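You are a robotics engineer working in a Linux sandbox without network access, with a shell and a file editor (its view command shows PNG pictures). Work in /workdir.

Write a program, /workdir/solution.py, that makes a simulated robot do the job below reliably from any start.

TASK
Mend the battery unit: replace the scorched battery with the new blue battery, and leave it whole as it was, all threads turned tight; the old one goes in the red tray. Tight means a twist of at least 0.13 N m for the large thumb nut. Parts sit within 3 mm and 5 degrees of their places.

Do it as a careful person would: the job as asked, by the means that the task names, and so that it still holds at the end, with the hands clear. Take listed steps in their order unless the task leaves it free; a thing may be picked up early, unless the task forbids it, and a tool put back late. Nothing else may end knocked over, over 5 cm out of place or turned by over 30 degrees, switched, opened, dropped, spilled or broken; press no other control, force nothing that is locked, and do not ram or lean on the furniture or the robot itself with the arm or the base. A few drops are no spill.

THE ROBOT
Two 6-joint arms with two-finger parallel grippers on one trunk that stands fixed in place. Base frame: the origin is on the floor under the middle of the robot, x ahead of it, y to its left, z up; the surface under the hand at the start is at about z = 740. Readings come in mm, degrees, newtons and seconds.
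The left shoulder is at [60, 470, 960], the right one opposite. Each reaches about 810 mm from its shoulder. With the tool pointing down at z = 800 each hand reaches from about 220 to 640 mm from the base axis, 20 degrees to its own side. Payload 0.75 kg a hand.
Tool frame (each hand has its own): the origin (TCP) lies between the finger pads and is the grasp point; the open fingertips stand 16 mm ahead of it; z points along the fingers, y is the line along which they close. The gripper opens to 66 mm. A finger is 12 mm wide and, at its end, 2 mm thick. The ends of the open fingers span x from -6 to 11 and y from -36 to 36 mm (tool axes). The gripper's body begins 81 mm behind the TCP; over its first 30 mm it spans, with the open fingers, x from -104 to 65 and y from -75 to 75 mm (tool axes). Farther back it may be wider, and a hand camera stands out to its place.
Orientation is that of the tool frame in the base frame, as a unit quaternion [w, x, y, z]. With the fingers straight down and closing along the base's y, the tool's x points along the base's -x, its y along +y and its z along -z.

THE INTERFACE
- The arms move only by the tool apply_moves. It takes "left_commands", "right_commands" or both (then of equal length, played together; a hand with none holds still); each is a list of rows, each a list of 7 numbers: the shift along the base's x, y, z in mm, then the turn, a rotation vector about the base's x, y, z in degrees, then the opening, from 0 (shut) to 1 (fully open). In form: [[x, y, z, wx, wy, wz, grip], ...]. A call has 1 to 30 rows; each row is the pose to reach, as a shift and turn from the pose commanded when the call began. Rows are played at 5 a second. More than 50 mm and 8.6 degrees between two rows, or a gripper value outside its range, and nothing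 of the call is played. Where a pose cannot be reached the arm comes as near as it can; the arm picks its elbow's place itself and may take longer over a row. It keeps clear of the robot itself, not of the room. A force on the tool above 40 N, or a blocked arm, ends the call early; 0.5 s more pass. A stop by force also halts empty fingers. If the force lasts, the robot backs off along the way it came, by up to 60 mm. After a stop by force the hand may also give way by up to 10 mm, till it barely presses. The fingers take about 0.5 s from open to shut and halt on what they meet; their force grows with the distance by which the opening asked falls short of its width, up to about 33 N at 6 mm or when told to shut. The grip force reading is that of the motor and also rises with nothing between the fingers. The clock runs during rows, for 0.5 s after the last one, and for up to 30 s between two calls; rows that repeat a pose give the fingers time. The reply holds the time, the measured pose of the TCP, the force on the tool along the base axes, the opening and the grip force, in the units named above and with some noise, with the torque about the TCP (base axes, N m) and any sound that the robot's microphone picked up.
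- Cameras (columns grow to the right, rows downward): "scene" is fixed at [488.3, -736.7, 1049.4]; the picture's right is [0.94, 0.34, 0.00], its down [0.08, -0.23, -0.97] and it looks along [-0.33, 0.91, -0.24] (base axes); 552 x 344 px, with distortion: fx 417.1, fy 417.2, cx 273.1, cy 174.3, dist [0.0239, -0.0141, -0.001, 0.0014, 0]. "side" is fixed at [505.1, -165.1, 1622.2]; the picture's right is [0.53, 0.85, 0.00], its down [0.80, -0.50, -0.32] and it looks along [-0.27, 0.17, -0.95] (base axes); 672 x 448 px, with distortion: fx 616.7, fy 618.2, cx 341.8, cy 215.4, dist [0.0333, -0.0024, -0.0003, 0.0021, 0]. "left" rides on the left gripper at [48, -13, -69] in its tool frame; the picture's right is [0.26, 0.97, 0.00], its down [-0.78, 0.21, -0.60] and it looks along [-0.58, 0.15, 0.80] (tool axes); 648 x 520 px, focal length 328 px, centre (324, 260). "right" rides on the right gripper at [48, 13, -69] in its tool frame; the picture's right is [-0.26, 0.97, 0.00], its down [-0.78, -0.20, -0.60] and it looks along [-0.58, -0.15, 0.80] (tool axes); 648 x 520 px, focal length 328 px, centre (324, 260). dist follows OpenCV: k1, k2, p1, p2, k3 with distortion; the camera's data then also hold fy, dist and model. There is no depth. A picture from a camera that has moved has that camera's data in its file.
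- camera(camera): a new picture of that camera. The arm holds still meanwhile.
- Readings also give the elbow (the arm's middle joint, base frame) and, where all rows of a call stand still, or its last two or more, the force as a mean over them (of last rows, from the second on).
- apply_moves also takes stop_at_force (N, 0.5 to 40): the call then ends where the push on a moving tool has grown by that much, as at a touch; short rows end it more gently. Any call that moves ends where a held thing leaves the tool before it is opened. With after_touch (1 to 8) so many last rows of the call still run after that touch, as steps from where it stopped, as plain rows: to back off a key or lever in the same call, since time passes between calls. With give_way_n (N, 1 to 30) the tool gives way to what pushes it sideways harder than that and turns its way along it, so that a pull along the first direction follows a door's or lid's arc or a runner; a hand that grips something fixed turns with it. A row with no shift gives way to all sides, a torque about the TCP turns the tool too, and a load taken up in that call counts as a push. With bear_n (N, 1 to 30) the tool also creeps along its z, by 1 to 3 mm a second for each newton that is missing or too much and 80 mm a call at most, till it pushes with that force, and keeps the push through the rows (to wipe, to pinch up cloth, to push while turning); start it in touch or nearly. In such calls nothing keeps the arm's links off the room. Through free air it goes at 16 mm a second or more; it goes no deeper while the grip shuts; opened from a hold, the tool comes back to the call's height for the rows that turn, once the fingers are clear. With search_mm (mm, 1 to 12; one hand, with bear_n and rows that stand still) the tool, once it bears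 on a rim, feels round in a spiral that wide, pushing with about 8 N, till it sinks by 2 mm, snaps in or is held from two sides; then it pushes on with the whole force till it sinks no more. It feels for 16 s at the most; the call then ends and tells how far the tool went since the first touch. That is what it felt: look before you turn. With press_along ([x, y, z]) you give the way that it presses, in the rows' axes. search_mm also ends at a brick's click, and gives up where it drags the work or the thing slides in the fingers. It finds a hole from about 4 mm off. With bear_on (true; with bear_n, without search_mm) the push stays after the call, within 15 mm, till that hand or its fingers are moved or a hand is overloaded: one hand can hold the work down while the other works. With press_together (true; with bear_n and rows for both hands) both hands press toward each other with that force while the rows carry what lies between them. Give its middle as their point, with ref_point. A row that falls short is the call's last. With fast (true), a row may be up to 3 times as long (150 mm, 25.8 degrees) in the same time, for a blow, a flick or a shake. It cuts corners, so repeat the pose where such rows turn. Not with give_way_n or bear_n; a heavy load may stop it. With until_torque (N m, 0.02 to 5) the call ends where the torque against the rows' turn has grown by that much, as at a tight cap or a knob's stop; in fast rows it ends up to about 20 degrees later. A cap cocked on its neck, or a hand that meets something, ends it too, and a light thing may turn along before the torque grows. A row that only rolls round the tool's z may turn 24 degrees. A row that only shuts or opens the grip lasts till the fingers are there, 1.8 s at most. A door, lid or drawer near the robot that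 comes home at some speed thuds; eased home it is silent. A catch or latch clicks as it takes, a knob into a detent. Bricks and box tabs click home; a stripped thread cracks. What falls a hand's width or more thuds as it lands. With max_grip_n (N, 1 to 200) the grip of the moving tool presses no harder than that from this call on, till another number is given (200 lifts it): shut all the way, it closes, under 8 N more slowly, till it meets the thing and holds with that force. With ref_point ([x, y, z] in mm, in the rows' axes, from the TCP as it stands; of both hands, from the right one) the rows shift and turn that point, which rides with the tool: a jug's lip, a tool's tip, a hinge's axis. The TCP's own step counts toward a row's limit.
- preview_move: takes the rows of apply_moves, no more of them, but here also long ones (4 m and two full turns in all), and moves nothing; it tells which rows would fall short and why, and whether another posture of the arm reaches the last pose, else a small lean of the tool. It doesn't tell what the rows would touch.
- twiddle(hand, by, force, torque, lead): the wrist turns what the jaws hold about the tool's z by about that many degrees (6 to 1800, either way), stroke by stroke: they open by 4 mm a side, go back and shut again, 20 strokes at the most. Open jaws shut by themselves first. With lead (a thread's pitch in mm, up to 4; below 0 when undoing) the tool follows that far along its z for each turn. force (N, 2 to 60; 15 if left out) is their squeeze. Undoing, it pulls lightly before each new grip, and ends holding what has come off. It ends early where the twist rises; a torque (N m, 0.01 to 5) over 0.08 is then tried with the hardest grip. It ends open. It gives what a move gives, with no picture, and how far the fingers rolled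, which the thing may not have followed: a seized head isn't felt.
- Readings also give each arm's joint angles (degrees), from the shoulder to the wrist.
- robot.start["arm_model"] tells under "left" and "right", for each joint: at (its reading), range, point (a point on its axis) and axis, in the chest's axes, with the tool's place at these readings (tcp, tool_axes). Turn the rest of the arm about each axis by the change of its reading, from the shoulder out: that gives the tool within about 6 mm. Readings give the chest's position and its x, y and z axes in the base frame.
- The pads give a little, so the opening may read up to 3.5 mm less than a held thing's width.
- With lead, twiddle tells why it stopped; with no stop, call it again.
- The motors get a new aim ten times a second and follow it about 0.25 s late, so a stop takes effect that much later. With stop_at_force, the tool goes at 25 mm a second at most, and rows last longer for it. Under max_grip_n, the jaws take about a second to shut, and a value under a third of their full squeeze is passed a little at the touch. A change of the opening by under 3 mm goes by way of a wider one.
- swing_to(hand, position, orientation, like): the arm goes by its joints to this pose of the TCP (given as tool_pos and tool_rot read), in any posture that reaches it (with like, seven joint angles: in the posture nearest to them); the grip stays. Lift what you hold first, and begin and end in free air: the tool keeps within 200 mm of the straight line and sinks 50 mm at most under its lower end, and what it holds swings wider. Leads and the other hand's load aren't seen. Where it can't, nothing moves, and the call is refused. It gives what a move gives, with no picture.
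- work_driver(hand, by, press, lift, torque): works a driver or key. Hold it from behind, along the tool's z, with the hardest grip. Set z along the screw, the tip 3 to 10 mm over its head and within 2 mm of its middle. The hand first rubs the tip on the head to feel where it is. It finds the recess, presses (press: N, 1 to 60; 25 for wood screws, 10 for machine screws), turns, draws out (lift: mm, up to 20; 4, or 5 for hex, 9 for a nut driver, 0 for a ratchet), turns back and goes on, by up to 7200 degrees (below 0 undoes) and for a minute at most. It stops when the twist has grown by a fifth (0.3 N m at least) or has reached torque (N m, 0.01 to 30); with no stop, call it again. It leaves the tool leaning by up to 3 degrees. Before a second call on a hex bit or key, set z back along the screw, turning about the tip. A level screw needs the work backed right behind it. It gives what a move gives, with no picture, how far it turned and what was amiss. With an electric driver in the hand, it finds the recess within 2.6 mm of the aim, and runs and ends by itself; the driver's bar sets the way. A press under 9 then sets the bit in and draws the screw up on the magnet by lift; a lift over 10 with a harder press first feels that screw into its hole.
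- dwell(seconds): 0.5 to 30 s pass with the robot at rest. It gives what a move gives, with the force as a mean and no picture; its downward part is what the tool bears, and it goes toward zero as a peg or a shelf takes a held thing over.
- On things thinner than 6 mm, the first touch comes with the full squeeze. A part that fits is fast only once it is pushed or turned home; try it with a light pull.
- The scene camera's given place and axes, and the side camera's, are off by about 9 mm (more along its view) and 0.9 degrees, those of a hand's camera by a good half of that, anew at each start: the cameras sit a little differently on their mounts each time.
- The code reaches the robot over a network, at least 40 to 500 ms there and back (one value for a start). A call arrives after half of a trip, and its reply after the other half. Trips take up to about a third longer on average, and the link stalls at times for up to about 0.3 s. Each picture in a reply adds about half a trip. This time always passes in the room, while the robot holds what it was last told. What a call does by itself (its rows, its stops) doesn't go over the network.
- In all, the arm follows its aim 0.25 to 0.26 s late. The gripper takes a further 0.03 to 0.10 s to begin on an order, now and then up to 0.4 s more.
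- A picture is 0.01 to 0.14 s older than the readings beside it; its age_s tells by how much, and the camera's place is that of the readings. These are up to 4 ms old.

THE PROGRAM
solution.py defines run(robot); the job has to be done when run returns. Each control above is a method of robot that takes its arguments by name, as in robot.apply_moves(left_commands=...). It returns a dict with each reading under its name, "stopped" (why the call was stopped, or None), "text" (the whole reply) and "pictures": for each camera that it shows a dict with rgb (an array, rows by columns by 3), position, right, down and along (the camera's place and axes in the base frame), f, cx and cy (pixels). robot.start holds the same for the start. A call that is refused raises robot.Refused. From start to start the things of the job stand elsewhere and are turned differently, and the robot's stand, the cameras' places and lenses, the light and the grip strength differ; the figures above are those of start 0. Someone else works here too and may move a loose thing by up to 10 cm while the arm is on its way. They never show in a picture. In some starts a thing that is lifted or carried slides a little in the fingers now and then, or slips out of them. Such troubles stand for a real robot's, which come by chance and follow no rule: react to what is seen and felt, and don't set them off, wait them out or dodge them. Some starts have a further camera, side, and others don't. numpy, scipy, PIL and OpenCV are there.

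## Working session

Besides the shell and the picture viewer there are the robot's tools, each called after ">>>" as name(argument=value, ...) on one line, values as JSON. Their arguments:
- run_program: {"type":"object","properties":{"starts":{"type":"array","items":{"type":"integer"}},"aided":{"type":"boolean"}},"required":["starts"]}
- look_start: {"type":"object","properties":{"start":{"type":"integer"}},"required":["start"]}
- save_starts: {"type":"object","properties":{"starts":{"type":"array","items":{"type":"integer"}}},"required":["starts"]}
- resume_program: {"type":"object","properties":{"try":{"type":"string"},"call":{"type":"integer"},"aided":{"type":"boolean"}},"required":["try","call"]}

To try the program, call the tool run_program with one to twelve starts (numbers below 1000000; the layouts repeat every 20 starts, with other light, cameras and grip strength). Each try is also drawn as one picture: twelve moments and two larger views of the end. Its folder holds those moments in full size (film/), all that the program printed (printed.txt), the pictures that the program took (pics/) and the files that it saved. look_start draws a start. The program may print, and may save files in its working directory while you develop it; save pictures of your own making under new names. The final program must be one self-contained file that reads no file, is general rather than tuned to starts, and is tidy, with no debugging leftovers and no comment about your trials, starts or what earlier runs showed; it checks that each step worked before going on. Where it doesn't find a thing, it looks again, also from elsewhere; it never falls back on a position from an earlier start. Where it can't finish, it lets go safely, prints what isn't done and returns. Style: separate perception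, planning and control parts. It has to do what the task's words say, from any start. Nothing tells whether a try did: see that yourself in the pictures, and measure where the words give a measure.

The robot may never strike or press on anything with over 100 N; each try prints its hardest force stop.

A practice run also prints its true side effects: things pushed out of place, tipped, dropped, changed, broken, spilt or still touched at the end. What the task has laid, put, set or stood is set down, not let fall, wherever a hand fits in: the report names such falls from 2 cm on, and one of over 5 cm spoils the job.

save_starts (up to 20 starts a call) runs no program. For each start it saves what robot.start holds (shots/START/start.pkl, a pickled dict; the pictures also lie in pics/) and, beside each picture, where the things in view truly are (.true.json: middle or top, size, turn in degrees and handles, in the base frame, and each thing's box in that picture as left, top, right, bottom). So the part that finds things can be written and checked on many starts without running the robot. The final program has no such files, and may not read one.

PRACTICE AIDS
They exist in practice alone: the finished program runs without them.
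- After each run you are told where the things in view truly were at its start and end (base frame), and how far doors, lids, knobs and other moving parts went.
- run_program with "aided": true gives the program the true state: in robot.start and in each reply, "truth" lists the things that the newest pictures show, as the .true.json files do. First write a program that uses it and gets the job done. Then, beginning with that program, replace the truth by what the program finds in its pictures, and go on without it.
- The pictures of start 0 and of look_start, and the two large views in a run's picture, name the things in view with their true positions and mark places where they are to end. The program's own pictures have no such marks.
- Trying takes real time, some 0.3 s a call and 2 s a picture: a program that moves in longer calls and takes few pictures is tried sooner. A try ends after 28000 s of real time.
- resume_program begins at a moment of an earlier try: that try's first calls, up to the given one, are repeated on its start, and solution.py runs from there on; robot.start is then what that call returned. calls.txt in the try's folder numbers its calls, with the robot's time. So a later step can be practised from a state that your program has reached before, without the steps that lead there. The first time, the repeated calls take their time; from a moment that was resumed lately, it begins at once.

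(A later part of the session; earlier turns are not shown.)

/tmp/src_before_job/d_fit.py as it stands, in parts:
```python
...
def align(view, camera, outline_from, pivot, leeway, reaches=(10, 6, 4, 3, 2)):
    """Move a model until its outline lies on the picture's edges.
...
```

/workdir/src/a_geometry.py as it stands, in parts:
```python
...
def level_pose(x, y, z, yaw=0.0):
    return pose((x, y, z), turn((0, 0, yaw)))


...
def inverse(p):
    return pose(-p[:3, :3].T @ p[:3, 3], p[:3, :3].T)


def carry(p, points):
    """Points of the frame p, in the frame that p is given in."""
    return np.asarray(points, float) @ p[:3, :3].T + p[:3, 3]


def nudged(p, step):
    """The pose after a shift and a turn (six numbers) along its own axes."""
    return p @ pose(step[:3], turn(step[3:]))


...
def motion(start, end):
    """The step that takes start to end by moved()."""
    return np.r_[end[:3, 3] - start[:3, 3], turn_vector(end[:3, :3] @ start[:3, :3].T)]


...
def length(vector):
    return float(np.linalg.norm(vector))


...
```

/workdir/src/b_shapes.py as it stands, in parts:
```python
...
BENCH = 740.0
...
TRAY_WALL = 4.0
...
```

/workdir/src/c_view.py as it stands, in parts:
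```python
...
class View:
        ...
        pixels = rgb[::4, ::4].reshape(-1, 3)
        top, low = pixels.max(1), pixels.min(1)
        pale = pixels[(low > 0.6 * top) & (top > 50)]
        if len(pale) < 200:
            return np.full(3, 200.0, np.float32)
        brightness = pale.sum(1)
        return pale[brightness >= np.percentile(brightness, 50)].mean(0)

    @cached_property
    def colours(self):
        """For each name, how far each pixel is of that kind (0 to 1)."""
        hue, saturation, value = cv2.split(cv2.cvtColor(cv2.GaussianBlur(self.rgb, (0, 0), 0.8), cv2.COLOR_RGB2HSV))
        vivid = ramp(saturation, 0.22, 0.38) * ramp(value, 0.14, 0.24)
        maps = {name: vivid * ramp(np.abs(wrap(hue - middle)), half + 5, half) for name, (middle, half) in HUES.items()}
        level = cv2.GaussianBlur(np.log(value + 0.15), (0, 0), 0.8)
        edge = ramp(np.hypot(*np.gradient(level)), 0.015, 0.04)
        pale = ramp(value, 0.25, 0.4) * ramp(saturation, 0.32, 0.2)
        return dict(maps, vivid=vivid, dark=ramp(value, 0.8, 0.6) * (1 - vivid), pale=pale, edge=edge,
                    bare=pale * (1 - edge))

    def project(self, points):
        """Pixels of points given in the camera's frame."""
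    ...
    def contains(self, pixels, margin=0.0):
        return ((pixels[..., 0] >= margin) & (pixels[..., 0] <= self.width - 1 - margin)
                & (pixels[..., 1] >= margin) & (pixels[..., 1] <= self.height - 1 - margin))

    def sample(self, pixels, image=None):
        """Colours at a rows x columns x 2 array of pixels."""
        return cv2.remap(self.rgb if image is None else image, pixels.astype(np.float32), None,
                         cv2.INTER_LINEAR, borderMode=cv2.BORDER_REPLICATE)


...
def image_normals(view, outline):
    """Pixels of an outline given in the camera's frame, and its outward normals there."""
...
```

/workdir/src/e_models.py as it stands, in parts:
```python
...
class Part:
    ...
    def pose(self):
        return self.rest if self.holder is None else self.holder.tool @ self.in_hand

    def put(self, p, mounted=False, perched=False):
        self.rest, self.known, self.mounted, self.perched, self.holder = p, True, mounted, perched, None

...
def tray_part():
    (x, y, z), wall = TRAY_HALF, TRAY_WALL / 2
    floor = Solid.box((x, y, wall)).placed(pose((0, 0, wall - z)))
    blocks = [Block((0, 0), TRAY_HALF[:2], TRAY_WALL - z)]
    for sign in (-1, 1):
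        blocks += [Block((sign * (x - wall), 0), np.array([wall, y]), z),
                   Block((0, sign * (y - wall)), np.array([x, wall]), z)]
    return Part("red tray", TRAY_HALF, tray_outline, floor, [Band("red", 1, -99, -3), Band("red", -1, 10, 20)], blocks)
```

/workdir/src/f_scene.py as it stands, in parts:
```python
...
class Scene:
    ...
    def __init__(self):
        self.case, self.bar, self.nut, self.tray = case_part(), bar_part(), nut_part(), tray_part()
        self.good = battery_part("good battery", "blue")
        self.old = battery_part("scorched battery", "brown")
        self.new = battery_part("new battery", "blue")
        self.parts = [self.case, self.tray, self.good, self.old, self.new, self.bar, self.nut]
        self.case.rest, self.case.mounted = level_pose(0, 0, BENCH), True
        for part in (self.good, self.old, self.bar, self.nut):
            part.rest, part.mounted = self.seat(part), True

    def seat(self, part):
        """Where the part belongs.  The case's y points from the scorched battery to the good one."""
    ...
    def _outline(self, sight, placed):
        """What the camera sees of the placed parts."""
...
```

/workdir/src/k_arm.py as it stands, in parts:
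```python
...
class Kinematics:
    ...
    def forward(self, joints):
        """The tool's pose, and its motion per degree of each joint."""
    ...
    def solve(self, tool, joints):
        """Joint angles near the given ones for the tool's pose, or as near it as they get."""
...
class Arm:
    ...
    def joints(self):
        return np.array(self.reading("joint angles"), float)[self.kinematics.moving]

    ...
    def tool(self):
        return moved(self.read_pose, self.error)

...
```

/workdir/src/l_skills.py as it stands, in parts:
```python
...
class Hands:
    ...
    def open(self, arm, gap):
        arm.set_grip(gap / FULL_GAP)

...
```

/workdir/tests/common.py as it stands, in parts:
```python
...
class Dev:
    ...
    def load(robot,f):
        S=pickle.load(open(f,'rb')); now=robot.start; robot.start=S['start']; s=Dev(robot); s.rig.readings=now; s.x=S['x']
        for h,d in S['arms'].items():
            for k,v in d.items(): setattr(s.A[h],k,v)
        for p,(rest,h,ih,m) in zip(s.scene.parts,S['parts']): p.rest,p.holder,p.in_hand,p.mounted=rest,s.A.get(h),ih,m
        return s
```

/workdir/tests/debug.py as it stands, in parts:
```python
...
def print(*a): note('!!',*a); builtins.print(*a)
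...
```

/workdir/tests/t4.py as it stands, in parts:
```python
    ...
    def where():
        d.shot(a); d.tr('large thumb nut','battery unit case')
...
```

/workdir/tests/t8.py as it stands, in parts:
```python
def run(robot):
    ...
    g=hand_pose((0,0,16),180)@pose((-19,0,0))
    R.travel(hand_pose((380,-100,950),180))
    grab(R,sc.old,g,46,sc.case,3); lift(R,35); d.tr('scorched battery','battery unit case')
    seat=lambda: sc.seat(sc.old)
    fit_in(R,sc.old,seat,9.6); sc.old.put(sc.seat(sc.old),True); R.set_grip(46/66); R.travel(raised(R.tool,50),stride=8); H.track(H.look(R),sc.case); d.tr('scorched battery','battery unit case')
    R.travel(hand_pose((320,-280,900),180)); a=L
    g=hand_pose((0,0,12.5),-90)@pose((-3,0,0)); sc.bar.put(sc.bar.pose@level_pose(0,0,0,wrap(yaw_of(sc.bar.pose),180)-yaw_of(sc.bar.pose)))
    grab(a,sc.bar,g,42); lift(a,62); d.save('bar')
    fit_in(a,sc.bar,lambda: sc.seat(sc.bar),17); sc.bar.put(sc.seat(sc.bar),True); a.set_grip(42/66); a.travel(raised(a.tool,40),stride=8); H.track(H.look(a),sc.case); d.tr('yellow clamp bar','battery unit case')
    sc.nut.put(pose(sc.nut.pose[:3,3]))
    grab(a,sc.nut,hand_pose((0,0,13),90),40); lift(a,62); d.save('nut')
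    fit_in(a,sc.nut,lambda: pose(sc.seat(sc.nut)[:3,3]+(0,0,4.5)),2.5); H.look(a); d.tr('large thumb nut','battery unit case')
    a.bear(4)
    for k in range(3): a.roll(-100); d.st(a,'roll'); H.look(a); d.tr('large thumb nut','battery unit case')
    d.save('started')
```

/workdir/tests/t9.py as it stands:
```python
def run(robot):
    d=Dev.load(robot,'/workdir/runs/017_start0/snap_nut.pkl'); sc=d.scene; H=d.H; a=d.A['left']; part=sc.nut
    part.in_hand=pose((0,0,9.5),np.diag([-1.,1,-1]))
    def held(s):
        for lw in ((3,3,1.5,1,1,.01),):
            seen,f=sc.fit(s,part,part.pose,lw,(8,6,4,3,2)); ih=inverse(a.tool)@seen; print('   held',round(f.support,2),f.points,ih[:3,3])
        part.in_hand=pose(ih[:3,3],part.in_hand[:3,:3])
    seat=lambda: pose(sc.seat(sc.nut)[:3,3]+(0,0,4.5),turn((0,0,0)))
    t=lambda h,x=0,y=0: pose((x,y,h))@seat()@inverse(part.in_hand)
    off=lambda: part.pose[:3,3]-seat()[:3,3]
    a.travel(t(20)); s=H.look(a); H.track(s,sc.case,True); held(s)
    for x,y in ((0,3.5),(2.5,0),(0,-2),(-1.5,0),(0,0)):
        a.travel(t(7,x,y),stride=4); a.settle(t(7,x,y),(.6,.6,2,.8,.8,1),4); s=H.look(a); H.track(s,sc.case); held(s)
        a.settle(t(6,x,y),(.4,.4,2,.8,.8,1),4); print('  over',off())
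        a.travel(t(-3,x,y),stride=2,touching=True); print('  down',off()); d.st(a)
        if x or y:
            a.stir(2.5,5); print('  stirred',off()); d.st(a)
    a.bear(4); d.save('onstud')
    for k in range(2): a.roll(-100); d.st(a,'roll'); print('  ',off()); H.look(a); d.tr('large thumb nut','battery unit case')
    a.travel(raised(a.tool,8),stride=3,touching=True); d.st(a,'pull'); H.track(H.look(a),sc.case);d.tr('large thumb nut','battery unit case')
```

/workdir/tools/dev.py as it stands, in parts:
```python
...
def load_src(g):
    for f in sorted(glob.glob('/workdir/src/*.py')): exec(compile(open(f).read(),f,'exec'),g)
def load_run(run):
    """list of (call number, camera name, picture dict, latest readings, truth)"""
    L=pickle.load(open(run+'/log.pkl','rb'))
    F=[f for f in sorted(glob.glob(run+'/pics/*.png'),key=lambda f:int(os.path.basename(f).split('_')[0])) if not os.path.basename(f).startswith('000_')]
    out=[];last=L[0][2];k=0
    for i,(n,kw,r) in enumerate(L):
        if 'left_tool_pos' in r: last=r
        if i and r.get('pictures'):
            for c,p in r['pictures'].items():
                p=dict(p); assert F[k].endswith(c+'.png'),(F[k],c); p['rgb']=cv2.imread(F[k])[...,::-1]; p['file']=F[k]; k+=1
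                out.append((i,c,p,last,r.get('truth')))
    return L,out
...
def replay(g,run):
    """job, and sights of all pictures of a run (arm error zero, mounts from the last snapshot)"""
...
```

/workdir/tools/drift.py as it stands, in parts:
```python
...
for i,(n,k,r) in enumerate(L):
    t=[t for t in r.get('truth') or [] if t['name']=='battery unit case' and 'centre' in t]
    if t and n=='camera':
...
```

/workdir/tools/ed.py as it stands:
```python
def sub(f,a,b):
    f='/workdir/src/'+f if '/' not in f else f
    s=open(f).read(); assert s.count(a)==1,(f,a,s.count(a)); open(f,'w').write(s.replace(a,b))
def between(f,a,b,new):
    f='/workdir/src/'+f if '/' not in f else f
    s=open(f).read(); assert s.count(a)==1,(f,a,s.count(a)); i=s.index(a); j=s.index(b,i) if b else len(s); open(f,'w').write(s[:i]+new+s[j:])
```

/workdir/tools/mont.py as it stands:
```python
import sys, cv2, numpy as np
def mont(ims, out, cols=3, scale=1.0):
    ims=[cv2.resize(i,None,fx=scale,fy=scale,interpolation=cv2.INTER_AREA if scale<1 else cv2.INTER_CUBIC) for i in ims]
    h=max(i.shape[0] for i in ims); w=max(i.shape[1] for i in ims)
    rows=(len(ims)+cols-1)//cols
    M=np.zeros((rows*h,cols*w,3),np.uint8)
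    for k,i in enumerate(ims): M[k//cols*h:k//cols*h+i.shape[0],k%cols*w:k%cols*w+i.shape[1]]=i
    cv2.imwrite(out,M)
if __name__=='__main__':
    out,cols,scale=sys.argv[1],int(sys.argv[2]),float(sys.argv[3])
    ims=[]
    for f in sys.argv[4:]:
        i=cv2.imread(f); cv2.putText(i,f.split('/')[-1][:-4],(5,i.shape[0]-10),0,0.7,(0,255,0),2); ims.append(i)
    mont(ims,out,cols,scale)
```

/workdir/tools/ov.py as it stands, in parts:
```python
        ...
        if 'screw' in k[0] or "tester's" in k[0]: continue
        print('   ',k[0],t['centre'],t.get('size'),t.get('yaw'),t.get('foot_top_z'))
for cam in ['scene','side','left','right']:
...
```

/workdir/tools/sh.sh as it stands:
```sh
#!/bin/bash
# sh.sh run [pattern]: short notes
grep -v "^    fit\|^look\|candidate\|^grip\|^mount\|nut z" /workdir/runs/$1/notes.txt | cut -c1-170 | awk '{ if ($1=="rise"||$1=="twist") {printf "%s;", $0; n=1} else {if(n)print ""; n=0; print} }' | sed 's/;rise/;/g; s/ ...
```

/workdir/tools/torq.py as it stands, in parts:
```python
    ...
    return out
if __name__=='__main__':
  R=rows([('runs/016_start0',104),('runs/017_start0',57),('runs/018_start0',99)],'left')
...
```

```bash
cd /workdir; cat >> src/d_fit.py <<'E'


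def likely_shifts(view, camera, outline, pivot, span, count=3):
    """Try an outline all over a span (across, up and round) of the pivot; returns the shifts that
    lay it best on the picture's edges."""
    to_camera = inverse(camera)
    seen = outline.placed(to_camera)
    outline = outline[(seen.points[:, 2] > 20) & view.contains(view.project(seen.points), -30)]
    outline = outline[::len(outline) // 150 + 1]
    if len(outline) < 10:
        return []
    seen = outline.placed(to_camera)
    normals = image_normals(view, seen)[1]
    step = 4.5 * np.median(seen.points[:, 2]) / view.focal[0]
    across, up, round_ = (np.arange(-(half // size), half // size + 1) * size
                          for half, size in zip(span, (step, 2.5 * step, 1.4 * step)))
    trials = [nudged(pivot, (0, 0, z, 0, 0, yaw)) @ inverse(pivot) for z in up for yaw in round_]
    slides = np.stack(np.meshgrid(across, across, [0.0]), -1).reshape(-1, 3) @ pivot[:3, :3].T
    scores = np.zeros((len(trials), len(slides)))
    for k, trial in enumerate(trials):
        pixels = view.project(carry(to_camera @ trial, outline.points) + (slides @ to_camera[:3, :3].T)[:, None])
        inner, outer = (view.sample(pixels + side * normals, view.smooth) for side in (-3.5, 3.5))
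        fall = np.where(outline.tone.any(1), np.einsum("snc,nc->sn", inner - outer, outline.tone),
                        0.7 * np.linalg.norm(inner - outer, axis=2))
        contrast = fall / (np.maximum(inner, outer).max(2) + 0.3)
        scores[k] = (np.clip(contrast / 0.2, -0.5, 1) * view.contains(pixels)) @ outline.trust
    shifts = []
    for _ in range(count):
        k, s = np.unravel_index(scores.argmax(), scores.shape)
        shifts.append(pose(slides[s]) @ trials[k])
        scores[:, np.linalg.norm(slides - slides[s], axis=1) < 3 * step] = -np.inf
    return shifts
E
cd tools; python3 - <<'E'
from ed import *
sub('c_view.py','''    @cached_property
    def colours(self):''','''    @cached_property
    def smooth(self):
        return cv2.GaussianBlur(self.rgb, (0, 0), 1.5)

    @cached_property
    def colours(self):''')
E
cat > /workdir/tools/truth.py <<'E'
"""true tool poses of all pictures of aided runs, by fitting the resting parts at their true places"""
from dev import *
load_src(globals())
def note(*a): pass
def set_truth(job,T,state):
    """state: dict name->pose kept between pictures"""
    sc=job.scene
    D={}
    for t in T or []:
        if 'centre' in t: D.setdefault(t['name'],[]).append(t)
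    def P(t,dy): return level_pose(*t['centre'],t['yaw']+dy)
    if 'battery unit case' in D:
        t=D['battery unit case'][0]; p=level_pose(*t['centre'][:2],BENCH,t['yaw']+90)
        if 'flip' not in state:
            o=D['scorched battery'][0]; state['flip']=carry(inverse(p),o['centre'])[1]>0
        state['case']=p@level_pose(0,0,0,180*state['flip'])
    if 'case' not in state: return None
    sc.case.put(state['case'],True)
    for part in sc.parts[1:]: part.known=False; part.mounted=False; part.holder=None
    out={}
    for name,L in D.items():
        for t in L:
            part={'red tray':sc.tray,'scorched battery':sc.old,'yellow clamp bar':sc.bar,'large thumb nut':sc.nut}.get(name)
            if name=='blue battery': part=sc.good if length(np.array(t['centre'])-sc.seat(sc.good)[:3,3])<10 else sc.new
            if part is None: continue
            p=P(t,90); out[part]=p
            foot=t['foot_top_z'][0]
            if part is not sc.tray and length(p[:2,3]-sc.seat(part)[:2,3])<2 and abs(p[2,3]-sc.seat(part)[2,3])<1.2: part.put(sc.seat(part),True)
            elif foot<744.5 and t['tilt']<2:
                p[2,3]=BENCH+part.half[2]+(TRAY_WALL if foot>742 else 0); part.put(p)
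            else: part.put(p,perched=True)
    return out
def true_fit(job,sight):
    sc=job.scene
    placed={p:p.pose for p in sc.parts if p.known and not p.perched and p is not sc.nut}
    pivot=level_pose(*sight.tool[:2,3],BENCH+25)
    of=lambda shift: sc._outline(sight,{k:shift@v for k,v in placed.items()})
    best=None
    for rnd in range(2):
        for s in [np.eye(4)]+likely_shifts(sight.view,sight.camera,of(np.eye(4)),pivot,(14,10,5) if rnd==0 else (30,20,8),3):
            f=align(sight.view,sight.camera,lambda sh: of(sh@s),s@pivot,np.array([15,15,15,3,3,5.]),(8,6,4,3,3,2,2))
            f.shift=f.shift@s
            if best is None or f.points*f.support>best.points*best.support: best=f
        if best.support>0.7: break
    return best
if __name__=='__main__':
  for run in sys.argv[1:]:
    job,S,L=replay(globals(),'/workdir/runs/'+run); state={}; set_truth(job,L[0][2]['truth'],state); R=[]
    last=L[0][2]; RD={}
    for i,(n,k,r) in enumerate(L):
        if 'left_tool_pos' in r: last=r
        RD[i]=last
    err={}
    for i,s in S.items():
        set_truth(job,s.truth,state); s.error=err.get(s.arm.side,np.zeros(6))
        f=true_fit(job,s); tool=inverse(f.shift)@s.tool; e=motion(s.read_pose,tool)
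        sd=np.sqrt(np.diag(f.spread)); ok=f.support>0.6 and f.points>60
        if ok and sd[:3].max()<1.5: err[s.arm.side]=e
        job.hands.rig.readings=RD[i]
        R.append(dict(call=i,side=s.arm.side,q=s.arm.joints,read=s.read_pose,tool=tool,e=e,support=f.support,points=f.points,spread=f.spread,pivot=level_pose(*s.tool[:2,3],BENCH+25),gap=s.arm.gap,ok=ok))
        print(run,i,s.arm.side,'%.2f'%f.support,f.points,e,sd.round(1),s.arm.joints.round(0),flush=True)
    pickle.dump(R,open('/workdir/runs/%s/true.pkl'%run,'wb'))
E
cd /workdir/tools; time (python3 truth.py 022_start19 022_start5 > /tmp/t1.txt & python3 truth.py 022_start4 022_start1 021_start0 > /tmp/t2.txt; wait); grep start19 /tmp/t1.txt | cut -c12-
```

```text
 5 left 0.91 411 [ 1.66  7.46  1.24  1.76  0.1  -3.66] [0.4 0.5 1.7 0.2 0.4 0.1] [63.  2. 82.  0. 96. 63.]
 7 left 0.90 711 [ 1.49  6.45  0.58  1.65  0.69 -3.3 ] [0.2 0.2 0.7 0.1 0.3 0.1] [ 51.  14.  66.   0. 100.  51.]
 9 left 0.94 526 [-0.98  5.2   0.07  1.59  0.94 -2.96] [0.2 0.3 1.3 0.5 0.4 0.1] [ 42.  26.  48.   0. 107.  42.]
 13 right 0.83 204 [ 3.94  1.92 -0.93 -1.74 -2.15  1.52] [1.2 0.6 3.6 0.3 1.1 0.2] [63.  2. 82.  0. 96. 63.]
 15 right 0.91 538 [ 0.01  1.38 -2.46 -1.89 -2.26  1.25] [0.4 0.2 1.  0.2 0.3 0.1] [ 51.  14.  66.   0. 100.  51.]
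 17 right 0.98 310 [-4.51  3.97 -1.93 -2.37 -2.52  0.92] [0.5 0.2 2.  0.6 0.5 0.2] [ 42.  26.  48.  -0. 106.  42.]
 21 left 0.89 403 [ 1.64  3.74  1.41  1.8   0.6  -3.63] [0.1 0.1 0.1 0.2 0.1 0.1] [  49.   48.   55.   -1.   80. -148.]
 24 left 0.92 431 [ 1.61  3.47  0.66  1.74  0.46 -3.69] [0.  0.1 0.1 0.1 0.1 0.1] [  49.   46.   64.    1.   67. -165.]
 33 left 0.93 416 [ 1.59  3.41  0.54  1.77  0.53 -3.71] [0.  0.1 0.1 0.1 0.1 0.1] [  49.   46.   65.    1.   67. -165.]
 42 left 0.92 432 [ 1.6   3.51  0.71  1.72  0.52 -3.69] [0.  0.1 0.1 0.1 0.1 0.1] [  49.   46.   65.    0.   67. -165.]
 50 left 0.92 423 [ 1.68  3.72  0.51  1.75  0.53 -3.64] [0.  0.1 0.1 0.1 0.1 0.1] [  49.   46.   65.    1.   67. -165.]
 59 left 0.93 436 [ 2.04  3.74  0.72  1.69  0.44 -3.71] [0.  0.1 0.1 0.1 0.1 0.1] [  49.   46.   64.    1.   67. -165.]
 68 left 0.93 412 [ 2.    3.44  0.47  1.85  0.55 -3.81] [0.  0.1 0.1 0.1 0.1 0.1] [  49.   46.   65.    1.   67. -164.]
 77 left 0.91 432 [ 1.82  3.43  0.35  1.79  0.52 -3.79] [0.  0.1 0.1 0.1 0.1 0.1] [  49.   46.   65.    1.   67. -165.]
 84 left 0.99 438 [ 1.46  3.05  0.61  1.8   0.39 -3.73] [0.  0.1 0.1 0.1 0.1 0. ] [ 49.  47.  65.   1.  66. 165.]
 87 left 0.99 443 [ 1.55  3.27  0.67  1.77  0.41 -3.69] [0.  0.1 0.1 0.1 0.1 0. ] [ 49.  46.  65.   1.  67. 165.]
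 89 left 1.00 117 [ 0.3   3.91  0.27  1.71  0.17 -4.38] [0.8 0.4 1.2 0.6 0.5 0.4] [56. 34. 93.  2. 53. 81.]
 94 left 1.00 128 [ 0.55  3.73  0.04  1.83  0.2  -4.23] [0.7 0.3 1.1 0.6 0.5 0.3] [56. 32. 97.  2. 48. 80.]
 97 left 0.95 523 [ 1.73  4.61  0.94  1.72  0.84 -3.67] [0.  0.1 0.1 0.1 0.1 0. ] [ 48.  46.  59.   1.  76. -37.]
 99 left 0.93 454 [ 1.45  4.35  0.62  1.97  0.74 -3.72] [0.  0.1 0.1 0.  0.1 0. ] [ 49.  48.  64.   0.  67. -37.]
 104 left 0.96 204 [ 1.58  3.96  0.53  1.92  0.83 -3.52] [0.1 0.1 0.2 0.1 0.2 0. ] [ 50.  47.  65.   1.  67. -37.]
 106 left 1.00 40 [ 0.27  2.14 -0.29  1.83  0.92 -3.82] [2.5 3.4 1.7 1.  2.6 0.8] [ 34.  27. 106.   1.  44. -22.]
 111 left 0.87 196 [-1.51  4.07  0.04  1.15  0.02 -4.52] [0.3 0.4 0.3 0.2 0.4 0.1] [ 34.  28. 106.   0.  44. -23.]
 113 left 0.95 368 [ 1.9   4.38  0.99  1.82  0.56 -3.68] [0.1 0.  0.1 0.1 0.2 0.1] [  53.   52.   50.    1.   79. -124.]
 115 left 0.95 284 [ 2.17  4.11  0.76  1.75  0.51 -3.68] [0.1 0.  0.1 0.1 0.2 0.1] [  53.   52.   58.    1.   69. -124.]
 121 left 0.89 176 [ 2.32  3.71  0.61  2.02  0.33 -3.68] [0.2 0.1 0.2 0.2 0.3 0.1] [  53.   49.   59.    1.   71. -124.]
 123 left 0.77 129 [ 1.18  6.35  3.53  2.32  1.35 -4.22] [0.9 0.3 0.9 0.3 0.6 0.3] [ 64.  49.  63.  -2.  68. -21.]
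 128 left 0.88 239 [ 3.08  4.42  1.33  1.96  0.96 -3.84] [0.1 0.1 0.2 0.1 0.2 0.1] [ 64.  47.  68.   0.  63. -23.]
 132 right 0.90 426 [ 1.88 -0.83 -4.25 -1.62 -2.26  2.34] [0.1 0.1 0.3 0.1 0.1 0. ] [ 64.  51.  56.   1.  74. -30.]
 134 right 0.87 391 [ 1.65 -1.53 -4.23 -1.66 -2.05  2.63] [0.  0.1 0.2 0.1 0.1 0. ] [ 62.  49.  65.   4.  65. -27.]
 139 right 0.80 235 [ 0.93 -0.4  -5.07 -1.43 -2.2   2.42] [0.7 0.4 0.7 0.2 0.1 0.2] [ 62.  49.  64.   4.  67. -26.]
 141 right 0.98 50 [ 1.09  0.5  -2.29 -1.9  -1.52  2.97] [0.8 0.4 0.3 0.9 0.5 0.3] [45. 37. 85.  1. 55. 39.]
 144 right 0.98 47 [ 1.13  0.59 -2.29 -2.07 -1.51  2.99] [0.8 0.4 0.4 1.  0.6 0.3] [45. 37. 85.  2. 55. 39.]
 146 right 0.91 218 [ 1.61 -0.29 -3.56 -1.82 -1.7   2.01] [0.6 0.3 0.6 0.2 0.2 0.2] [ 64.  54.  52.   0.  77. -32.]
 151 right 0.88 380 [ 1.46 -1.09 -4.55 -1.67 -2.2   2.41] [0.1 0.1 0.2 0.1 0.1 0. ] [ 63.  51.  59.   4.  69. -34.]
 153 right 0.98 151 [ 0.9   1.94 -1.78 -2.68 -1.87  2.59] [0.4 0.1 0.3 0.3 0.6 0.2] [46. 30. 83.  0. 64. 45.]
 155 right 0.89 451 [ 1.99 -0.86 -4.   -1.69 -2.23  2.13] [0.1 0.1 0.2 0.1 0.1 0. ] [ 64.  54.  50.   1.  80. -31.]
 157 right 0.87 357 [ 1.67 -1.16 -4.25 -1.6  -2.19  2.42] [0.1 0.1 0.2 0.1 0.1 0. ] [ 63.  53.  58.   3.  69. -33.]
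 162 right 0.83 228 [ 0.54 -0.5  -4.77 -1.58 -2.31  2.14] [0.5 0.2 0.3 0.1 0.2 0.1] [ 63.  51.  59.   4.  69. -33.]
 165 right 1.00 49 [ 0.95 -0.11 -1.95 -1.61 -1.76  2.89] [1.6 1.3 0.3 2.9 0.6 0.3] [46. 40. 81.  1. 56. 42.]
 170 right 0.74 168 [-0.5  -0.48 -2.14 -1.43 -2.52  3.06] [0.1 0.1 0.1 0.2 0.2 0.2] [45. 42. 77.  4. 62. 40.]
 174 left 0.76 567 [ 1.85  4.04  0.41  1.55  1.15 -4.1 ] [0.1 0.1 0.3 0.  0.1 0. ] [ 49.  18. 116.   3.  46. -23.]
 176 left 0.77 408 [ 1.44  3.35  0.18  1.61  1.24 -4.17] [0.1 0.1 0.2 0.1 0.1 0.1] [ 48.  23. 117.   2.  38. -23.]
 181 left 0.74 427 [ 0.77  4.19 -0.11  1.83  0.96 -3.91] [0.5 0.3 0.6 0.1 0.2 0.1] [ 49.  20. 118.   0.  39. -20.]
 184 left 0.85 191 [ 2.17  3.88  0.87  1.71  0.55 -3.82] [0.1 0.1 0.1 0.1 0.2 0.1] [  53.   49.   59.    2.   73. -130.]
 189 left 0.83 131 [ 2.07  3.74  0.23  1.97  0.63 -3.79] [0.2 0.1 0.1 0.1 0.2 0.1] [  53.   50.   61.    1.   66. -124.]
 192 left 0.79 215 [ 2.    4.03  0.64  1.92  0.5  -3.79] [0.1 0.1 0.1 0.1 0.2 0.1] [  53.   48.   61.    1.   70. -124.]
 194 left 0.75 225 [ 2.68  5.07  1.41  2.52  0.25 -3.51] [0.5 0.3 0.7 0.2 0.2 0.2] [ 65.  44.  73. -10.  61. -16.]
 199 left 0.85 268 [ 2.17  5.1   0.99  1.9   0.48 -4.07] [0.1 0.1 0.2 0.1 0.2 0.1] [ 62.  47.  69.   2.  62. -26.]
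 204 left 0.79 581 [ 2.46  6.98  1.4   1.9   0.08 -3.47] [0.3 0.4 1.1 0.1 0.3 0.1] [64.  0. 84.  0. 93. 64.]
 206 left 0.79 847 [ 1.77  6.38  1.03  1.73  0.68 -3.36] [0.3 0.2 0.6 0.1 0.3 0.1] [51. 12. 69.  1. 97. 51.]
 208 left 0.88 680 [ 7.55  4.82  0.5   1.64  2.15 -3.2 ] [0.2 0.2 0.4 0.1 0.6 0.1] [ 42.  24.  50.   1. 104.  42.]
 212 right 0.75 374 [ 1.65  0.12 -2.6  -1.34 -2.48  1.43] [0.6 0.5 2.  0.5 0.4 0.2] [61.  1. 83.  3. 96. 61.]
 214 right 0.79 584 [-0.5   2.7  -1.67 -2.13 -2.28  1.1 ] [0.4 0.2 1.1 0.2 0.5 0.1] [ 49.  13.  67.   3. 101.  50.]
 216 right 0.89 415 [-6.26  2.59 -1.88 -2.22 -2.75  0.76] [0.3 0.2 1.5 0.3 0.9 0.1] [ 40.  26.  46.   4. 108.  41.]
 219 left 0.89 390 [ 2.12  5.37  1.53  1.93  0.64 -3.93] [0.1 0.1 0.3 0.1 0.2 0.1] [ 61.  49.  59.   2.  72. -26.]
 221 left 0.83 244 [ 2.08  5.1   1.47  2.02  0.58 -3.99] [0.1 0.1 0.2 0.1 0.2 0.1] [ 62.  49.  66.   0.  63. -24.]
 226 left 0.73 131 [ 1.27  5.77  1.93  1.92  0.79 -4.52] [0.7 0.4 0.9 0.3 0.4 0.3] [ 62.  47.  68.   0.  63. -24.]
 228 left 0.81 195 [ 2.06  4.02  0.79  1.73  0.53 -3.81] [0.1 0.1 0.1 0.1 0.2 0.1] [  52.   50.   57.    2.   73. -125.]
 230 left 0.78 101 [ 1.91  3.82  0.37  1.95  0.58 -3.87] [0.2 0.1 0.1 0.1 0.2 0.1] [  53.   52.   60.    1.   67. -124.]
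 235 left 0.88 383 [ 2.29  3.95  0.29  1.96  0.55 -3.79] [0.1 0.  0.1 0.  0.2 0.1] [  53.   49.   59.    2.   69. -125.]
 237 left 0.92 235 [ 0.85  4.92  1.02  0.72  2.04 -4.27] [0.4 0.3 0.6 0.3 0.5 0.1] [ 36.  26. 104.  -3.  50. -20.]
 239 left 0.91 216 [-0.04  3.52  0.24  0.77  1.82 -4.6 ] [0.3 0.3 0.3 0.2 0.5 0.1] [ 34.  30. 106.   1.  43. -24.]
 244 left 0.95 21 [-8.92  7.91 10.71  1.7   1.68 -3.78] [10.3 15.  11.3  2.7  3.   2.6] [ 34.  27. 106.   0.  45. -22.]
 246 left 0.84 253 [ 1.8   4.12  0.66  1.94  0.7  -3.69] [0.1 0.1 0.2 0.1 0.2 0. ] [ 50.  46.  65.   0.  67. -36.]
 252 left 0.85 241 [ 1.31  4.12  0.66  1.94  0.74 -3.62] [0.1 0.1 0.1 0.1 0.2 0. ] [ 50.  47.  64.   1.  67. -37.]
 258 left 0.87 501 [ 1.02  4.26  0.75  1.97  0.41 -3.62] [0.  0.1 0.1 0.1 0.1 0. ] [ 50.  47.  63.   1.  69. -37.]
 260 left 0.86 309 [ 1.32  4.18  0.74  1.94  0.68 -3.63] [0.4 0.3 0.4 0.1 0.2 0.2] [58. 31. 93. -1. 53. 14.]
 262 left 0.79 214 [ 0.96  4.    0.03  1.86  0.35 -3.74] [0.6 0.5 0.6 0.1 0.3 0.3] [57. 34. 96.  0. 48. 12.]
 267 left 0.88 137 [ 1.29  4.19 -0.14  1.89  0.12 -4.04] [1.  0.8 0.8 0.4 0.4 0.5] [57. 32. 96.  0. 49. 11.]
 270 left 0.95 242 [ 1.4   3.41  1.34  1.8   0.21 -3.7 ] [0.1 0.1 0.1 0.2 0.1 0.1] [ 49.  47.  63.  -2.  71. 158.]
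 276 left 0.96 249 [ 0.85  3.42  0.72  1.74  0.11 -3.7 ] [0.1 0.1 0.1 0.1 0.1 0.1] [ 48.  46.  67.   2.  66. 155.]
 281 left 0.97 263 [ 0.99  3.31  0.79  1.76  0.12 -3.67] [0.1 0.1 0.1 0.1 0.1 0.1] [ 49.  46.  66.   1.  66. 156.]
 294 left 0.94 319 [ 1.06  3.8   0.81  1.69  0.04 -3.57] [0.1 0.1 0.1 0.1 0.1 0.1] [ 49.  46.  64.   1.  68. 164.]
 302 left 0.98 339 [ 1.19  2.85  0.87  1.67  0.05 -3.22] [0.1 0.1 0.1 0.1 0.1 0.1] [ 49.  46.  64.   1.  69. 165.]
 310 left 0.98 340 [ 1.47  3.87  0.94  1.6   0.14 -3.29] [0.1 0.1 0.1 0.1 0.2 0.1] [ 49.  47.  63.   1.  69. 164.]
 321 left 0.99 351 [ 0.75  3.74  0.74  1.73  0.6  -3.38] [0.1 0.1 0.1 0.1 0.2 0.1] [ 49.  47.  61.   1.  71. 165.]
 330 left 1.00 339 [ 1.85  3.69  0.74  1.67  0.52 -3.59] [0.1 0.1 0.1 0.1 0.1 0.1] [ 50.  46.  64.   1.  68. 165.]
 332 left 0.94 467 [ 1.16  4.85  1.02  1.51  0.88 -3.67] [0.1 0.1 0.1 0.2 0.2 0.1] [48. 48. 50.  1. 83. 48.]
 335 left 0.85 497 [ 2.49  4.93  1.38  1.73  0.71 -3.62] [0.1 0.1 0.2 0.1 0.2 0.1] [  51.   43.   58.    0.   82. -129.]
 337 left 0.87 624 [ 1.94  5.28  0.67  2.02  0.98 -3.51] [0.  0.1 0.2 0.1 0.1 0. ] [ 51.  44.  58.  -3.  79. -39.]
 339 left 0.87 566 [ 2.16  4.81  0.56  1.96  0.75 -3.65] [0.  0.1 0.2 0.1 0.1 0. ] [ 50.  42.  67.  -1.  68. -40.]
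 346 left 0.86 531 [ 2.02  4.92  0.59  1.98  0.77 -3.64] [0.  0.1 0.2 0.1 0.2 0.1] [ 50.  46.  55.  -0.  76. -40.]
 348 left 0.87 558 [ 2.07  4.77  0.67  1.94  0.75 -3.73] [0.  0.1 0.2 0.1 0.1 0. ] [ 50.  43.  66.  -0.  69. -40.]
 350 left 0.93 444 [ 1.21  4.78  0.99  1.74  0.89 -3.55] [0.1 0.1 0.2 0.2 0.2 0.1] [50. 45. 54. -3. 81. 50.]
 353 left 0.79 381 [-2.66  7.06 -0.56  1.82  1.05 -3.42] [0.8 0.7 1.  0.1 0.2 0.2] [ 36.  68.  13.   2.  97. -98.]
 355 left 0.83 453 [ 1.83  4.8   0.44  1.94  0.8  -3.51] [0.1 0.1 0.2 0.1 0.1 0.1] [ 48.  56.  40.  -0.  82. -87.]
 357 left 0.83 349 [ 1.98  4.74  0.23  1.95  0.68 -3.66] [0.1 0.1 0.2 0.1 0.1 0.1] [ 50.  56.  45.  -0.  77. -86.]
 365 left 0.86 432 [ 1.75  4.77  0.93  1.83  0.68 -3.58] [0.1 0.1 0.1 0.1 0.2 0.1] [  49.   54.   42.    1.   82. -131.]
real	1m31.579s
user	2m20.251s
sys	0m2.335s
```

```bash
cd /workdir/tools; cat > /tmp/e1.py <<'E'
import sys; sys.path.insert(0,'/workdir/tools')
from dev import *
load_src(globals())
for run in ['021_start0','022_start1','022_start4','022_start5','022_start19']:
    R=pickle.load(open('/workdir/runs/%s/true.pkl'%run,'rb'))
    job,S,L=replay(globals(),'/workdir/runs/'+run); A={a.side:a for a in job.arms}
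    for side in ('left','right'):
        G=[r for r in R if r['side']==side and r['ok'] and np.sqrt(np.diag(r['spread']))[:3].max()<1.3]
        if len(G)<4: print(run,side,len(G),[r['e'] for r in G]); continue
        E=np.array([r['e'] for r in G]); 
        low=np.array([r['tool'][2,3]<900 for r in G])
        k=A[side].kinematics
        J=np.array([k.forward(r['q'])[1] for r in G]); W=np.array([1,1,1,3,3,3.])
        dq=np.linalg.lstsq((J*W[:,None]).reshape(-1,6),(E*W).ravel(),rcond=None)[0]; res=E-J@dq
        Q=np.array([np.linalg.solve(j,e) for j,e in zip(J,E)])
        print(run,side,len(G),'mean',E.mean(0),'sd',E.std(0),'ptp',np.ptp(E,axis=0))
        print('      joint offs',dq,'res rms',np.sqrt((res**2).mean(0)),'q sd',Q.std(0))
E
python3 /tmp/e1.py; grep start4 /tmp/t2.txt | cut -c11- | awk 'NR%2==1' | head -60
```

```text
021_start0 left 31 mean [ 0.12 -0.24 -0.86  0.07 -0.18 -2.87] sd [0.57 1.04 0.36 0.14 0.25 0.21] ptp [2.65 6.05 1.66 0.65 0.79 0.86]
      joint offs [ 0.08  0.08  0.02 -0.19 -0.16 -2.74] res rms [0.57 1.03 0.31 0.12 0.25 0.21] q sd [0.11 0.4  0.75 0.2  0.54 0.25]
021_start0 right 13 mean [ 0.26  0.82 -0.22 -1.3  -1.72  0.22] sd [1.91 1.96 0.86 0.69 0.58 0.63] ptp [9.16 8.21 3.43 2.89 2.46 2.1 ]
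      joint offs [ 0.83  0.2  -0.38 -2.27  0.17  1.24] res rms [2.25 2.06 0.76 0.6  0.61 0.26] q sd [0.58 0.68 1.32 0.85 0.99 1.06]
022_start1 left 46 mean [-2.44 -3.38  2.2  -1.3  -0.52 -0.71] sd [1.3  1.   0.87 0.29 0.43 0.19] ptp [7.01 5.19 3.48 1.36 2.28 1.  ]
      joint offs [ 0.27 -0.64  0.65  0.49 -1.1  -0.55] res rms [1.29 1.27 1.28 0.28 0.43 0.15] q sd [0.22 1.09 2.19 0.37 1.27 0.48]
022_start1 right 41 mean [ 1.27 -0.33  0.02 -0.38 -0.6  -2.53] sd [1.03 1.24 0.7  0.31 0.31 0.25] ptp [3.81 5.44 2.88 1.32 1.89 1.05]
      joint offs [ 0.12 -0.03  0.01 -0.72 -0.12  2.79] res rms [1.08 1.08 0.67 0.37 0.3  0.13] q sd [0.24 0.53 1.02 0.35 0.8  0.27]
022_start4 left 4 mean [-0.15 -6.99 -0.97  2.78 -5.1  -4.18] sd [1.73 1.45 1.78 0.69 0.78 2.09] ptp [4.84 3.63 4.67 1.71 2.01 5.14]
      joint offs [ 2.83 -0.29  0.59 -6.15 -2.23  0.39] res rms [1.62 1.01 0.6  0.22 0.19 0.18] q sd [0.22 0.32 0.5  0.3  0.12 0.46]
022_start4 right 61 mean [ 1.68 -7.69  1.08 -0.21  2.92 -5.27] sd [1.29 1.23 0.69 0.55 0.63 0.73] ptp [5.68 7.74 3.31 2.76 3.48 3.17]
      joint offs [-1.38  0.45 -1.14  2.1   2.73  3.27] res rms [1.4  1.82 0.68 0.44 0.68 0.19] q sd [0.37 0.97 1.92 0.61 1.36 0.61]
022_start5 left 47 mean [ 0.5  -2.02  0.17  2.12 -3.32 -5.17] sd [0.81 1.42 0.65 0.34 0.99 0.74] ptp [4.55 6.67 2.53 2.28 5.05 3.05]
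      joint offs [ 1.69  0.39 -0.91 -4.64  0.54 -1.32] res rms [0.91 1.21 0.34 0.3  0.43 0.19] q sd [0.19 0.29 0.48 0.37 0.56 0.5 ]
022_start5 right 7 mean [ 2.11 -2.61 -1.21 -2.02 -0.57 -1.2 ] sd [1.58 0.52 0.45 0.35 0.56 0.44] ptp [4.63 1.46 1.43 1.07 1.59 1.28]
      joint offs [ 0.22  0.72 -0.98 -1.66  1.62  2.01] res rms [1.91 0.8  0.89 0.45 0.38 0.18] q sd [0.35 0.39 0.73 0.22 0.86 0.16]
022_start19 left 66 mean [ 1.61  4.33  0.74  1.79  0.64 -3.75] sd [1.13 0.91 0.56 0.26 0.42 0.29] ptp [10.2   4.22  4.09  1.8   2.13  1.39]
      joint offs [-0.21  0.63 -1.36 -0.63  2.44 -3.73] res rms [1.27 1.19 0.63 0.19 0.4  0.22] q sd [0.22 0.61 1.12 0.39 0.7  0.52]
022_start19 right 12 mean [ 0.97 -0.09 -3.56 -1.77 -2.17  2.21] sd [0.86 1.29 1.16 0.33 0.2  0.53] ptp [2.49 4.23 3.39 1.25 0.82 1.96]
      joint offs [ 0.91  0.64 -0.52 -2.83  0.24 -0.55] res rms [1.83 1.3  0.75 0.28 0.37 0.17] q sd [0.34 0.39 0.65 0.23 0.66 0.28]
 5 left 0.24 97 [12.84  0.15 23.49 -4.9  -1.    1.46] [2.1 4.4 6.1 1.1 1.2 0.8] [63.  2. 81.  0. 96. 63.]
 9 left 0.97 478 [-0.21 -6.34 -0.47  3.3  -5.36 -0.74] [0.3 0.3 0.8 0.2 0.4 0.1] [ 42.  26.  48.   0. 106.  42.]
 15 right 0.87 398 [-0.72 -6.04  1.5  -0.53  3.51 -4.25] [0.4 0.4 1.5 0.2 0.6 0.1] [ 51.  14.  66.  -0. 100.  51.]
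 19 right 0.95 401 [-0.16 -9.56  1.18  0.2   2.89 -4.35] [0.1 0.1 0.2 0.1 0.2 0.1] [ 48.  69.  14.  -2. 100. 149.]
 30 right 0.95 365 [ 2.62 -6.92  1.19  0.54  3.04 -4.98] [0.1 0.1 0.2 0.1 0.2 0.1] [ 48.  60.  37.  -2.  81. 165.]
 47 right 0.95 360 [ 2.25 -6.98  0.86  0.57  3.14 -5.12] [0.1 0.1 0.2 0.1 0.2 0.1] [ 48.  60.  38.  -2.  80. 165.]
 66 right 0.95 362 [ 2.21 -6.96  1.01  0.6   3.1  -5.09] [0.1 0.1 0.2 0.1 0.2 0.1] [ 48.  60.  39.  -3.  80. 164.]
 80 right 0.93 213 [ 2.96 -6.69  0.84  0.33  3.14 -4.97] [0.1 0.1 0.1 0.1 0.2 0.1] [  48.   60.   40.   -3.   78. -164.]
 85 right 0.98 57 [ 2.37 -8.05  3.13 -0.98  2.99 -5.97] [0.8 1.3 2.5 1.5 1.7 1. ] [ 55.  41.  79.  -3.  62. -67.]
 92 right 0.96 494 [ 1.98 -7.57  1.1  -0.44  3.04 -4.79] [0.1 0.1 0.2 0.1 0.2 0.1] [ 48.  61.  31.  -3.  88. -46.]
 99 right 0.95 169 [ 2.02 -7.37  1.   -0.5   3.33 -5.  ] [0.1 0.1 0.2 0.1 0.3 0.1] [ 48.  60.  38.  -2.  80. -45.]
 106 right 0.92 458 [ 1.09 -7.46  1.44 -0.66  2.97 -6.53] [0.1 0.2 0.3 0.1 0.2 0.1] [ 44.  26. 108.  -3.  43. -47.]
 110 right 0.92 305 [ 2.61 -6.97  0.76  0.06  2.73 -5.56] [0.1 0.1 0.1 0.1 0.2 0.1] [  47.   50.   62.   -3.   66. -136.]
 118 right 0.91 203 [ 2.35 -6.18  0.75  0.41  2.74 -5.76] [0.2 0.2 0.2 0.4 0.2 0.1] [  36.   38.   85.   -2.   56. -134.]
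 126 right 0.79 274 [ 2.89 -3.08  1.6  -0.34  4.87 -5.25] [0.2 0.1 0.4 0.4 0.5 0.1] [31. 41. 65.  1. 77. 31.]
 132 left 0.97 128 [ 0.25 -4.93 -2.12  3.16 -4.24 -5.84] [0.1 0.1 0.2 0.6 0.5 0.2] [  31.   40.   84.    6.   57. -114.]
 140 left 1.00 33 [ 0.53 -8.25  3.09  3.43 -4.73 -4.49] [2.7 2.9 5.5 2.6 1.8 1.1] [  58.   52.   57.    5.   73. -115.]
 151 right 0.97 109 [ 3.68 -8.01  2.51 -0.44  3.16 -5.28] [0.3 0.2 0.6 0.9 1.3 0.4] [  59.   45.   68.    2.   69. -130.]
 159 right 1.00 14 [ 8.08 -2.    7.95 -0.54  2.81 -7.04] [ 6.   8.8 11.9  2.8  2.4  2.6] [  60.   46.   69.   -2.   63. -130.]
 167 right 0.87 140 [ 2.63 -6.75  0.94  0.09  2.68 -5.48] [0.2 0.1 0.2 0.2 0.3 0.2] [  47.   51.   62.   -1.   66. -137.]
 178 right 0.86 529 [ 0.34 -5.63  0.98 -0.74  2.61 -6.4 ] [0.1 0.2 0.3 0.1 0.1 0. ] [ 41.  26. 104.  -2.  52. -52.]
 185 right 0.89 197 [ 1.11 -6.68  0.95 -0.7   2.96 -6.37] [0.5 0.3 0.9 0.2 0.4 0.1] [ 44.  26. 108.  -3.  43. -48.]
 190 right 0.98 150 [ 0.46 -8.47 -0.07 -0.16  1.8  -4.88] [0.1 0.2 0.4 0.3 0.4 0.2] [ 50.  58.  43.  -2.  78. -44.]
 197 right 0.89 333 [ 2.69 -9.47  1.59 -0.6   3.64 -6.  ] [0.1 0.3 0.3 0.1 0.2 0.1] [ 46.  26. 109.  -3.  42. -47.]
 204 left 0.92 244 [-1.9  -7.7  -1.89  2.87 -5.96 -0.72] [1.2 0.6 2.  0.3 0.5 0.2] [ 48.  16.  62.   6. 104.  50.]
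 210 right 0.78 513 [ 0.32 -8.04  1.55 -1.29  3.34 -4.5 ] [0.6 0.8 2.1 0.4 0.3 0.2] [68.  0. 84. -2. 94. 67.]
 214 right 0.87 792 [ 0.87 -9.43  1.31  0.55  3.68 -3.91] [0.1 0.2 0.5 0.2 0.4 0.1] [ 45.  24.  51.  -1. 103.  44.]
 218 right 0.93 323 [ 2.21 -9.54  1.86 -0.66  3.3  -5.98] [0.1 0.2 0.3 0.1 0.2 0.1] [ 46.  28. 109.  -3.  40. -47.]
 225 right 0.97 144 [ 0.96 -8.43 -0.   -0.09  1.89 -4.92] [0.1 0.2 0.3 0.2 0.4 0.2] [ 50.  58.  43.  -2.  77. -44.]
 230 right 1.00 48 [ 3.02 -9.41  1.82 -0.94  3.21 -5.25] [2.1 2.1 3.5 1.3 1.9 1.1] [ 64.  54.  53.  -3.  70. -30.]
 240 left 0.96 425 [  3.88 -13.2    1.88   2.45  -5.61  -1.06] [0.8 0.9 2.9 0.7 0.4 0.2] [60.  3. 81.  6. 96. 60.]
 244 left 0.94 444 [-2.8  -8.   -0.83  3.72 -5.48 -0.18] [0.9 0.7 2.5 0.3 0.5 0.2] [ 40.  28.  44.   7. 110.  42.]
 250 right 0.83 594 [ 0.79 -8.24  1.22 -0.25  3.82 -4.43] [0.3 0.5 1.5 0.3 0.5 0.1] [54. 10. 72. -2. 95. 54.]
 254 right 0.97 214 [ 3.82 -7.97  1.12 -1.33  3.24 -5.19] [0.1 0.3 0.4 0.3 0.3 0.1] [ 61.  53.  53.   2.  72. -34.]
 262 right 1.00 16 [ 3.8  -6.63  2.19 -1.23  3.56 -6.67] [3.9 7.3 4.6 1.9 2.7 3.8] [ 63.  54.  55.  -3.  68. -30.]
 270 right 0.96 106 [-0.57 -8.61  0.44 -0.36  1.38 -4.78] [0.2 0.1 0.3 0.2 0.5 0.2] [ 49.  68.  24.  -1.  86. -45.]
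 280 right 0.98 115 [-0.23 -8.37  0.51 -0.47  1.68 -4.82] [0.2 0.1 0.3 0.3 0.4 0.2] [ 49.  68.  24.  -1.  86. -45.]
 293 right 0.98 112 [-0.26 -8.27  0.47 -0.38  1.82 -4.85] [0.2 0.1 0.3 0.3 0.5 0.2] [ 49.  66.  26.  -1.  84. -45.]
 310 right 1.00 112 [ 1.48 -8.41  0.77 -0.16  3.12 -4.79] [0.1 0.1 0.2 0.3 0.5 0.2] [ 49.  66.  28.  -1.  81. -45.]
 317 right 0.83 443 [ 1.9  -7.32  0.15 -0.29  3.16 -6.42] [0.1 0.2 0.3 0.1 0.1 0.1] [ 42.  24. 111.  -3.  37. -50.]
 321 right 0.87 392 [ 1.41 -8.19  1.6  -0.66  3.17 -6.34] [0.1 0.2 0.3 0.1 0.2 0.1] [ 42.  29. 108.  -2.  41. -50.]
 329 right 0.96 118 [ 1.01 -9.19  0.75 -0.44  3.02 -4.57] [0.1 0.2 0.4 0.5 0.4 0.2] [ 51.  69.  20.  -2.  88. -45.]
 334 right 0.78 118 [-0.41 -5.89  2.42 -1.2   3.23 -6.82] [0.4 0.3 1.4 0.2 0.7 0.2] [ 45.  27. 107.   0.  41. -50.]
 344 left 0.93 348 [ 0.77 -2.66 -2.81  0.92 -6.1  -1.41] [1.9 1.5 4.  0.7 0.5 0.4] [60.  3. 81.  7. 96. 60.]
 348 left 0.97 492 [-2.99 -9.01  0.88  3.95 -5.35 -0.14] [0.8 0.6 2.2 0.3 0.5 0.2] [ 40.  28.  44.   7. 110.  42.]
 354 right 0.87 718 [ 4.08 -7.54  3.08 -0.44  4.18 -4.25] [0.2 0.4 1.  0.3 0.4 0.1] [55. 15. 64. -2. 98. 55.]
```

```bash
cd /workdir; grep -l "search_mm" runs/*/solution.py tests/*.py 2>/dev/null; grep -l "bear_n" runs/*/solution.py tests/*.py; grep -l "give_way" runs/*/solution.py tests/*.py; grep -n "search_mm\|bear_n" tests/*.py | cut -c1-220; tools/sh.sh 022_start1 | sed -n 18,75p
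```

```text
runs/007_start4/solution.py
runs/007_start5/solution.py
runs/009_start4/solution.py
runs/010_start0/solution.py
runs/011_start0/solution.py
down scorched battery 0.13
== put in the new battery 0 call 132 t 271.00
fetch new battery left True 58 roll -38.00
at new battery [ 0.09 -0.99  0.24 -0.16  0.31  0.2 ]
in hand [20.02  0.21 13.35] [ 0.14 -0.31] 36.30
park new battery [-110.     0.     9.5] 104.58 57.64
down new battery -1.58
fetch new battery right False 22 roll 40.00
at new battery [ 0.    0.05 -0.2  -0.1  -0.18  0.14]
in hand [19.08  0.08 12.5 ] [ 0.34 -0.03] 36.30
line up [-0.59 -0.38 -0.31 -0.33  0.11  0.04]
pass 9.60 ([1.29 0.8  8.11] 0.34 -0.18)
pass 9.60 ([4.59 1.34 8.23] 0.69 -0.00)
pass 9.60 ([7.76 1.4  8.14] 1.09 0.13)
line up [ 0.71  1.29 -0.03 -0.1   1.    0.1 ]
pass 9.60 ([0.7  1.89 8.83] 0.61 0.19)
pass 9.60 ([3.09 2.51 8.57] 1.25 0.73)
pass 9.60 ([6.1  3.29 9.89] 1.75 0.51)
line up [-0.07 -0.8   1.72 -0.01  0.41 -0.01]
pass 9.60 ([1.42 1.9  7.49] 0.39 0.02)
pass 9.60 ([4.36 1.86 7.76] 0.71 0.41)
pass 9.60 ([8.52 1.54 7.68] 1.13 0.44)
!! Trying to put in the new battery: the new battery doesn't go into its place.
== put in the new battery 1 call 215 t 453.00
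in hand [20.92  0.09 10.54] [-5.32  0.32] 36.30
park new battery [-110.     0.     9.5] 93.14 66.90
down new battery 0.05
fetch new battery right False 23 roll 29.00
at new battery [ 0.48  0.25  1.06  0.   -0.04 -0.03]
in hand [18.99  0.12 12.66] [0.06 0.31] 36.30
line up [ 0.68 -0.16 -0.28 -0.07 -0.1  -0.09]
pass 9.60 ([1.39 0.14 9.29] 0.41 -0.05)
pass 9.60 ([1.88 1.09 8.97] 0.80 0.25)
pass 9.60 ([4.37 1.96 8.84] 1.10 0.05)
line up [ 0.21  1.03  0.72  0.41 -0.18  0.08]
pass 9.60 ([0.91 1.42 8.66] 0.48 -0.00)
pass 9.60 ([2.51 1.73 7.8 ] 0.99 0.31)
pass 9.60 ([6.68 1.05 6.95] 1.51 0.45)
home 3.99 ([5.4  0.61 6.94] 0.93 -0.09)
seated ([ 1.32 -0.25  3.55] 7.80 1.15)
!! Trying to put in the new battery: the new battery isn't seated.
== put in the new battery 2 call 265 t 562.00
fetch new battery right False 14 roll 129.00
at new battery [ 1.18  0.19  7.1   0.19 -0.03  0.19]
in hand [16.64  0.08 17.36] [-0.05 -0.76] 36.30
line up [-0.04  0.43  1.68  0.19  0.43 -0.07]
pass 9.60 ([ 0.32 -0.49  1.96] 0.14 -0.19)
home 0.00 ([1.12 0.48 1.01] 0.42 -0.09)
seated ([-0.07 -0.25 -0.24] 1.09 -0.31)
== put on the clamp bar 0 call 298 t 628.50
fetch clamp bar left False 63 roll -15.00
at clamp bar [ 0.76  0.52  0.35 -0.05 -0.1  -0.01]
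in hand [ 3.2  -0.03 12.97] [ 0.61 -0.46] 27.40
!! Trying to put on the clamp bar: the case isn't where it was.
== put on the clamp bar 1 call 312 t 660.40
in hand [ 3.34 -0.16 12.57] [0.1  0.32] 27.40
park clamp bar [-70. 180.   5.] 30.60 659.02
down clamp bar -0.34
```

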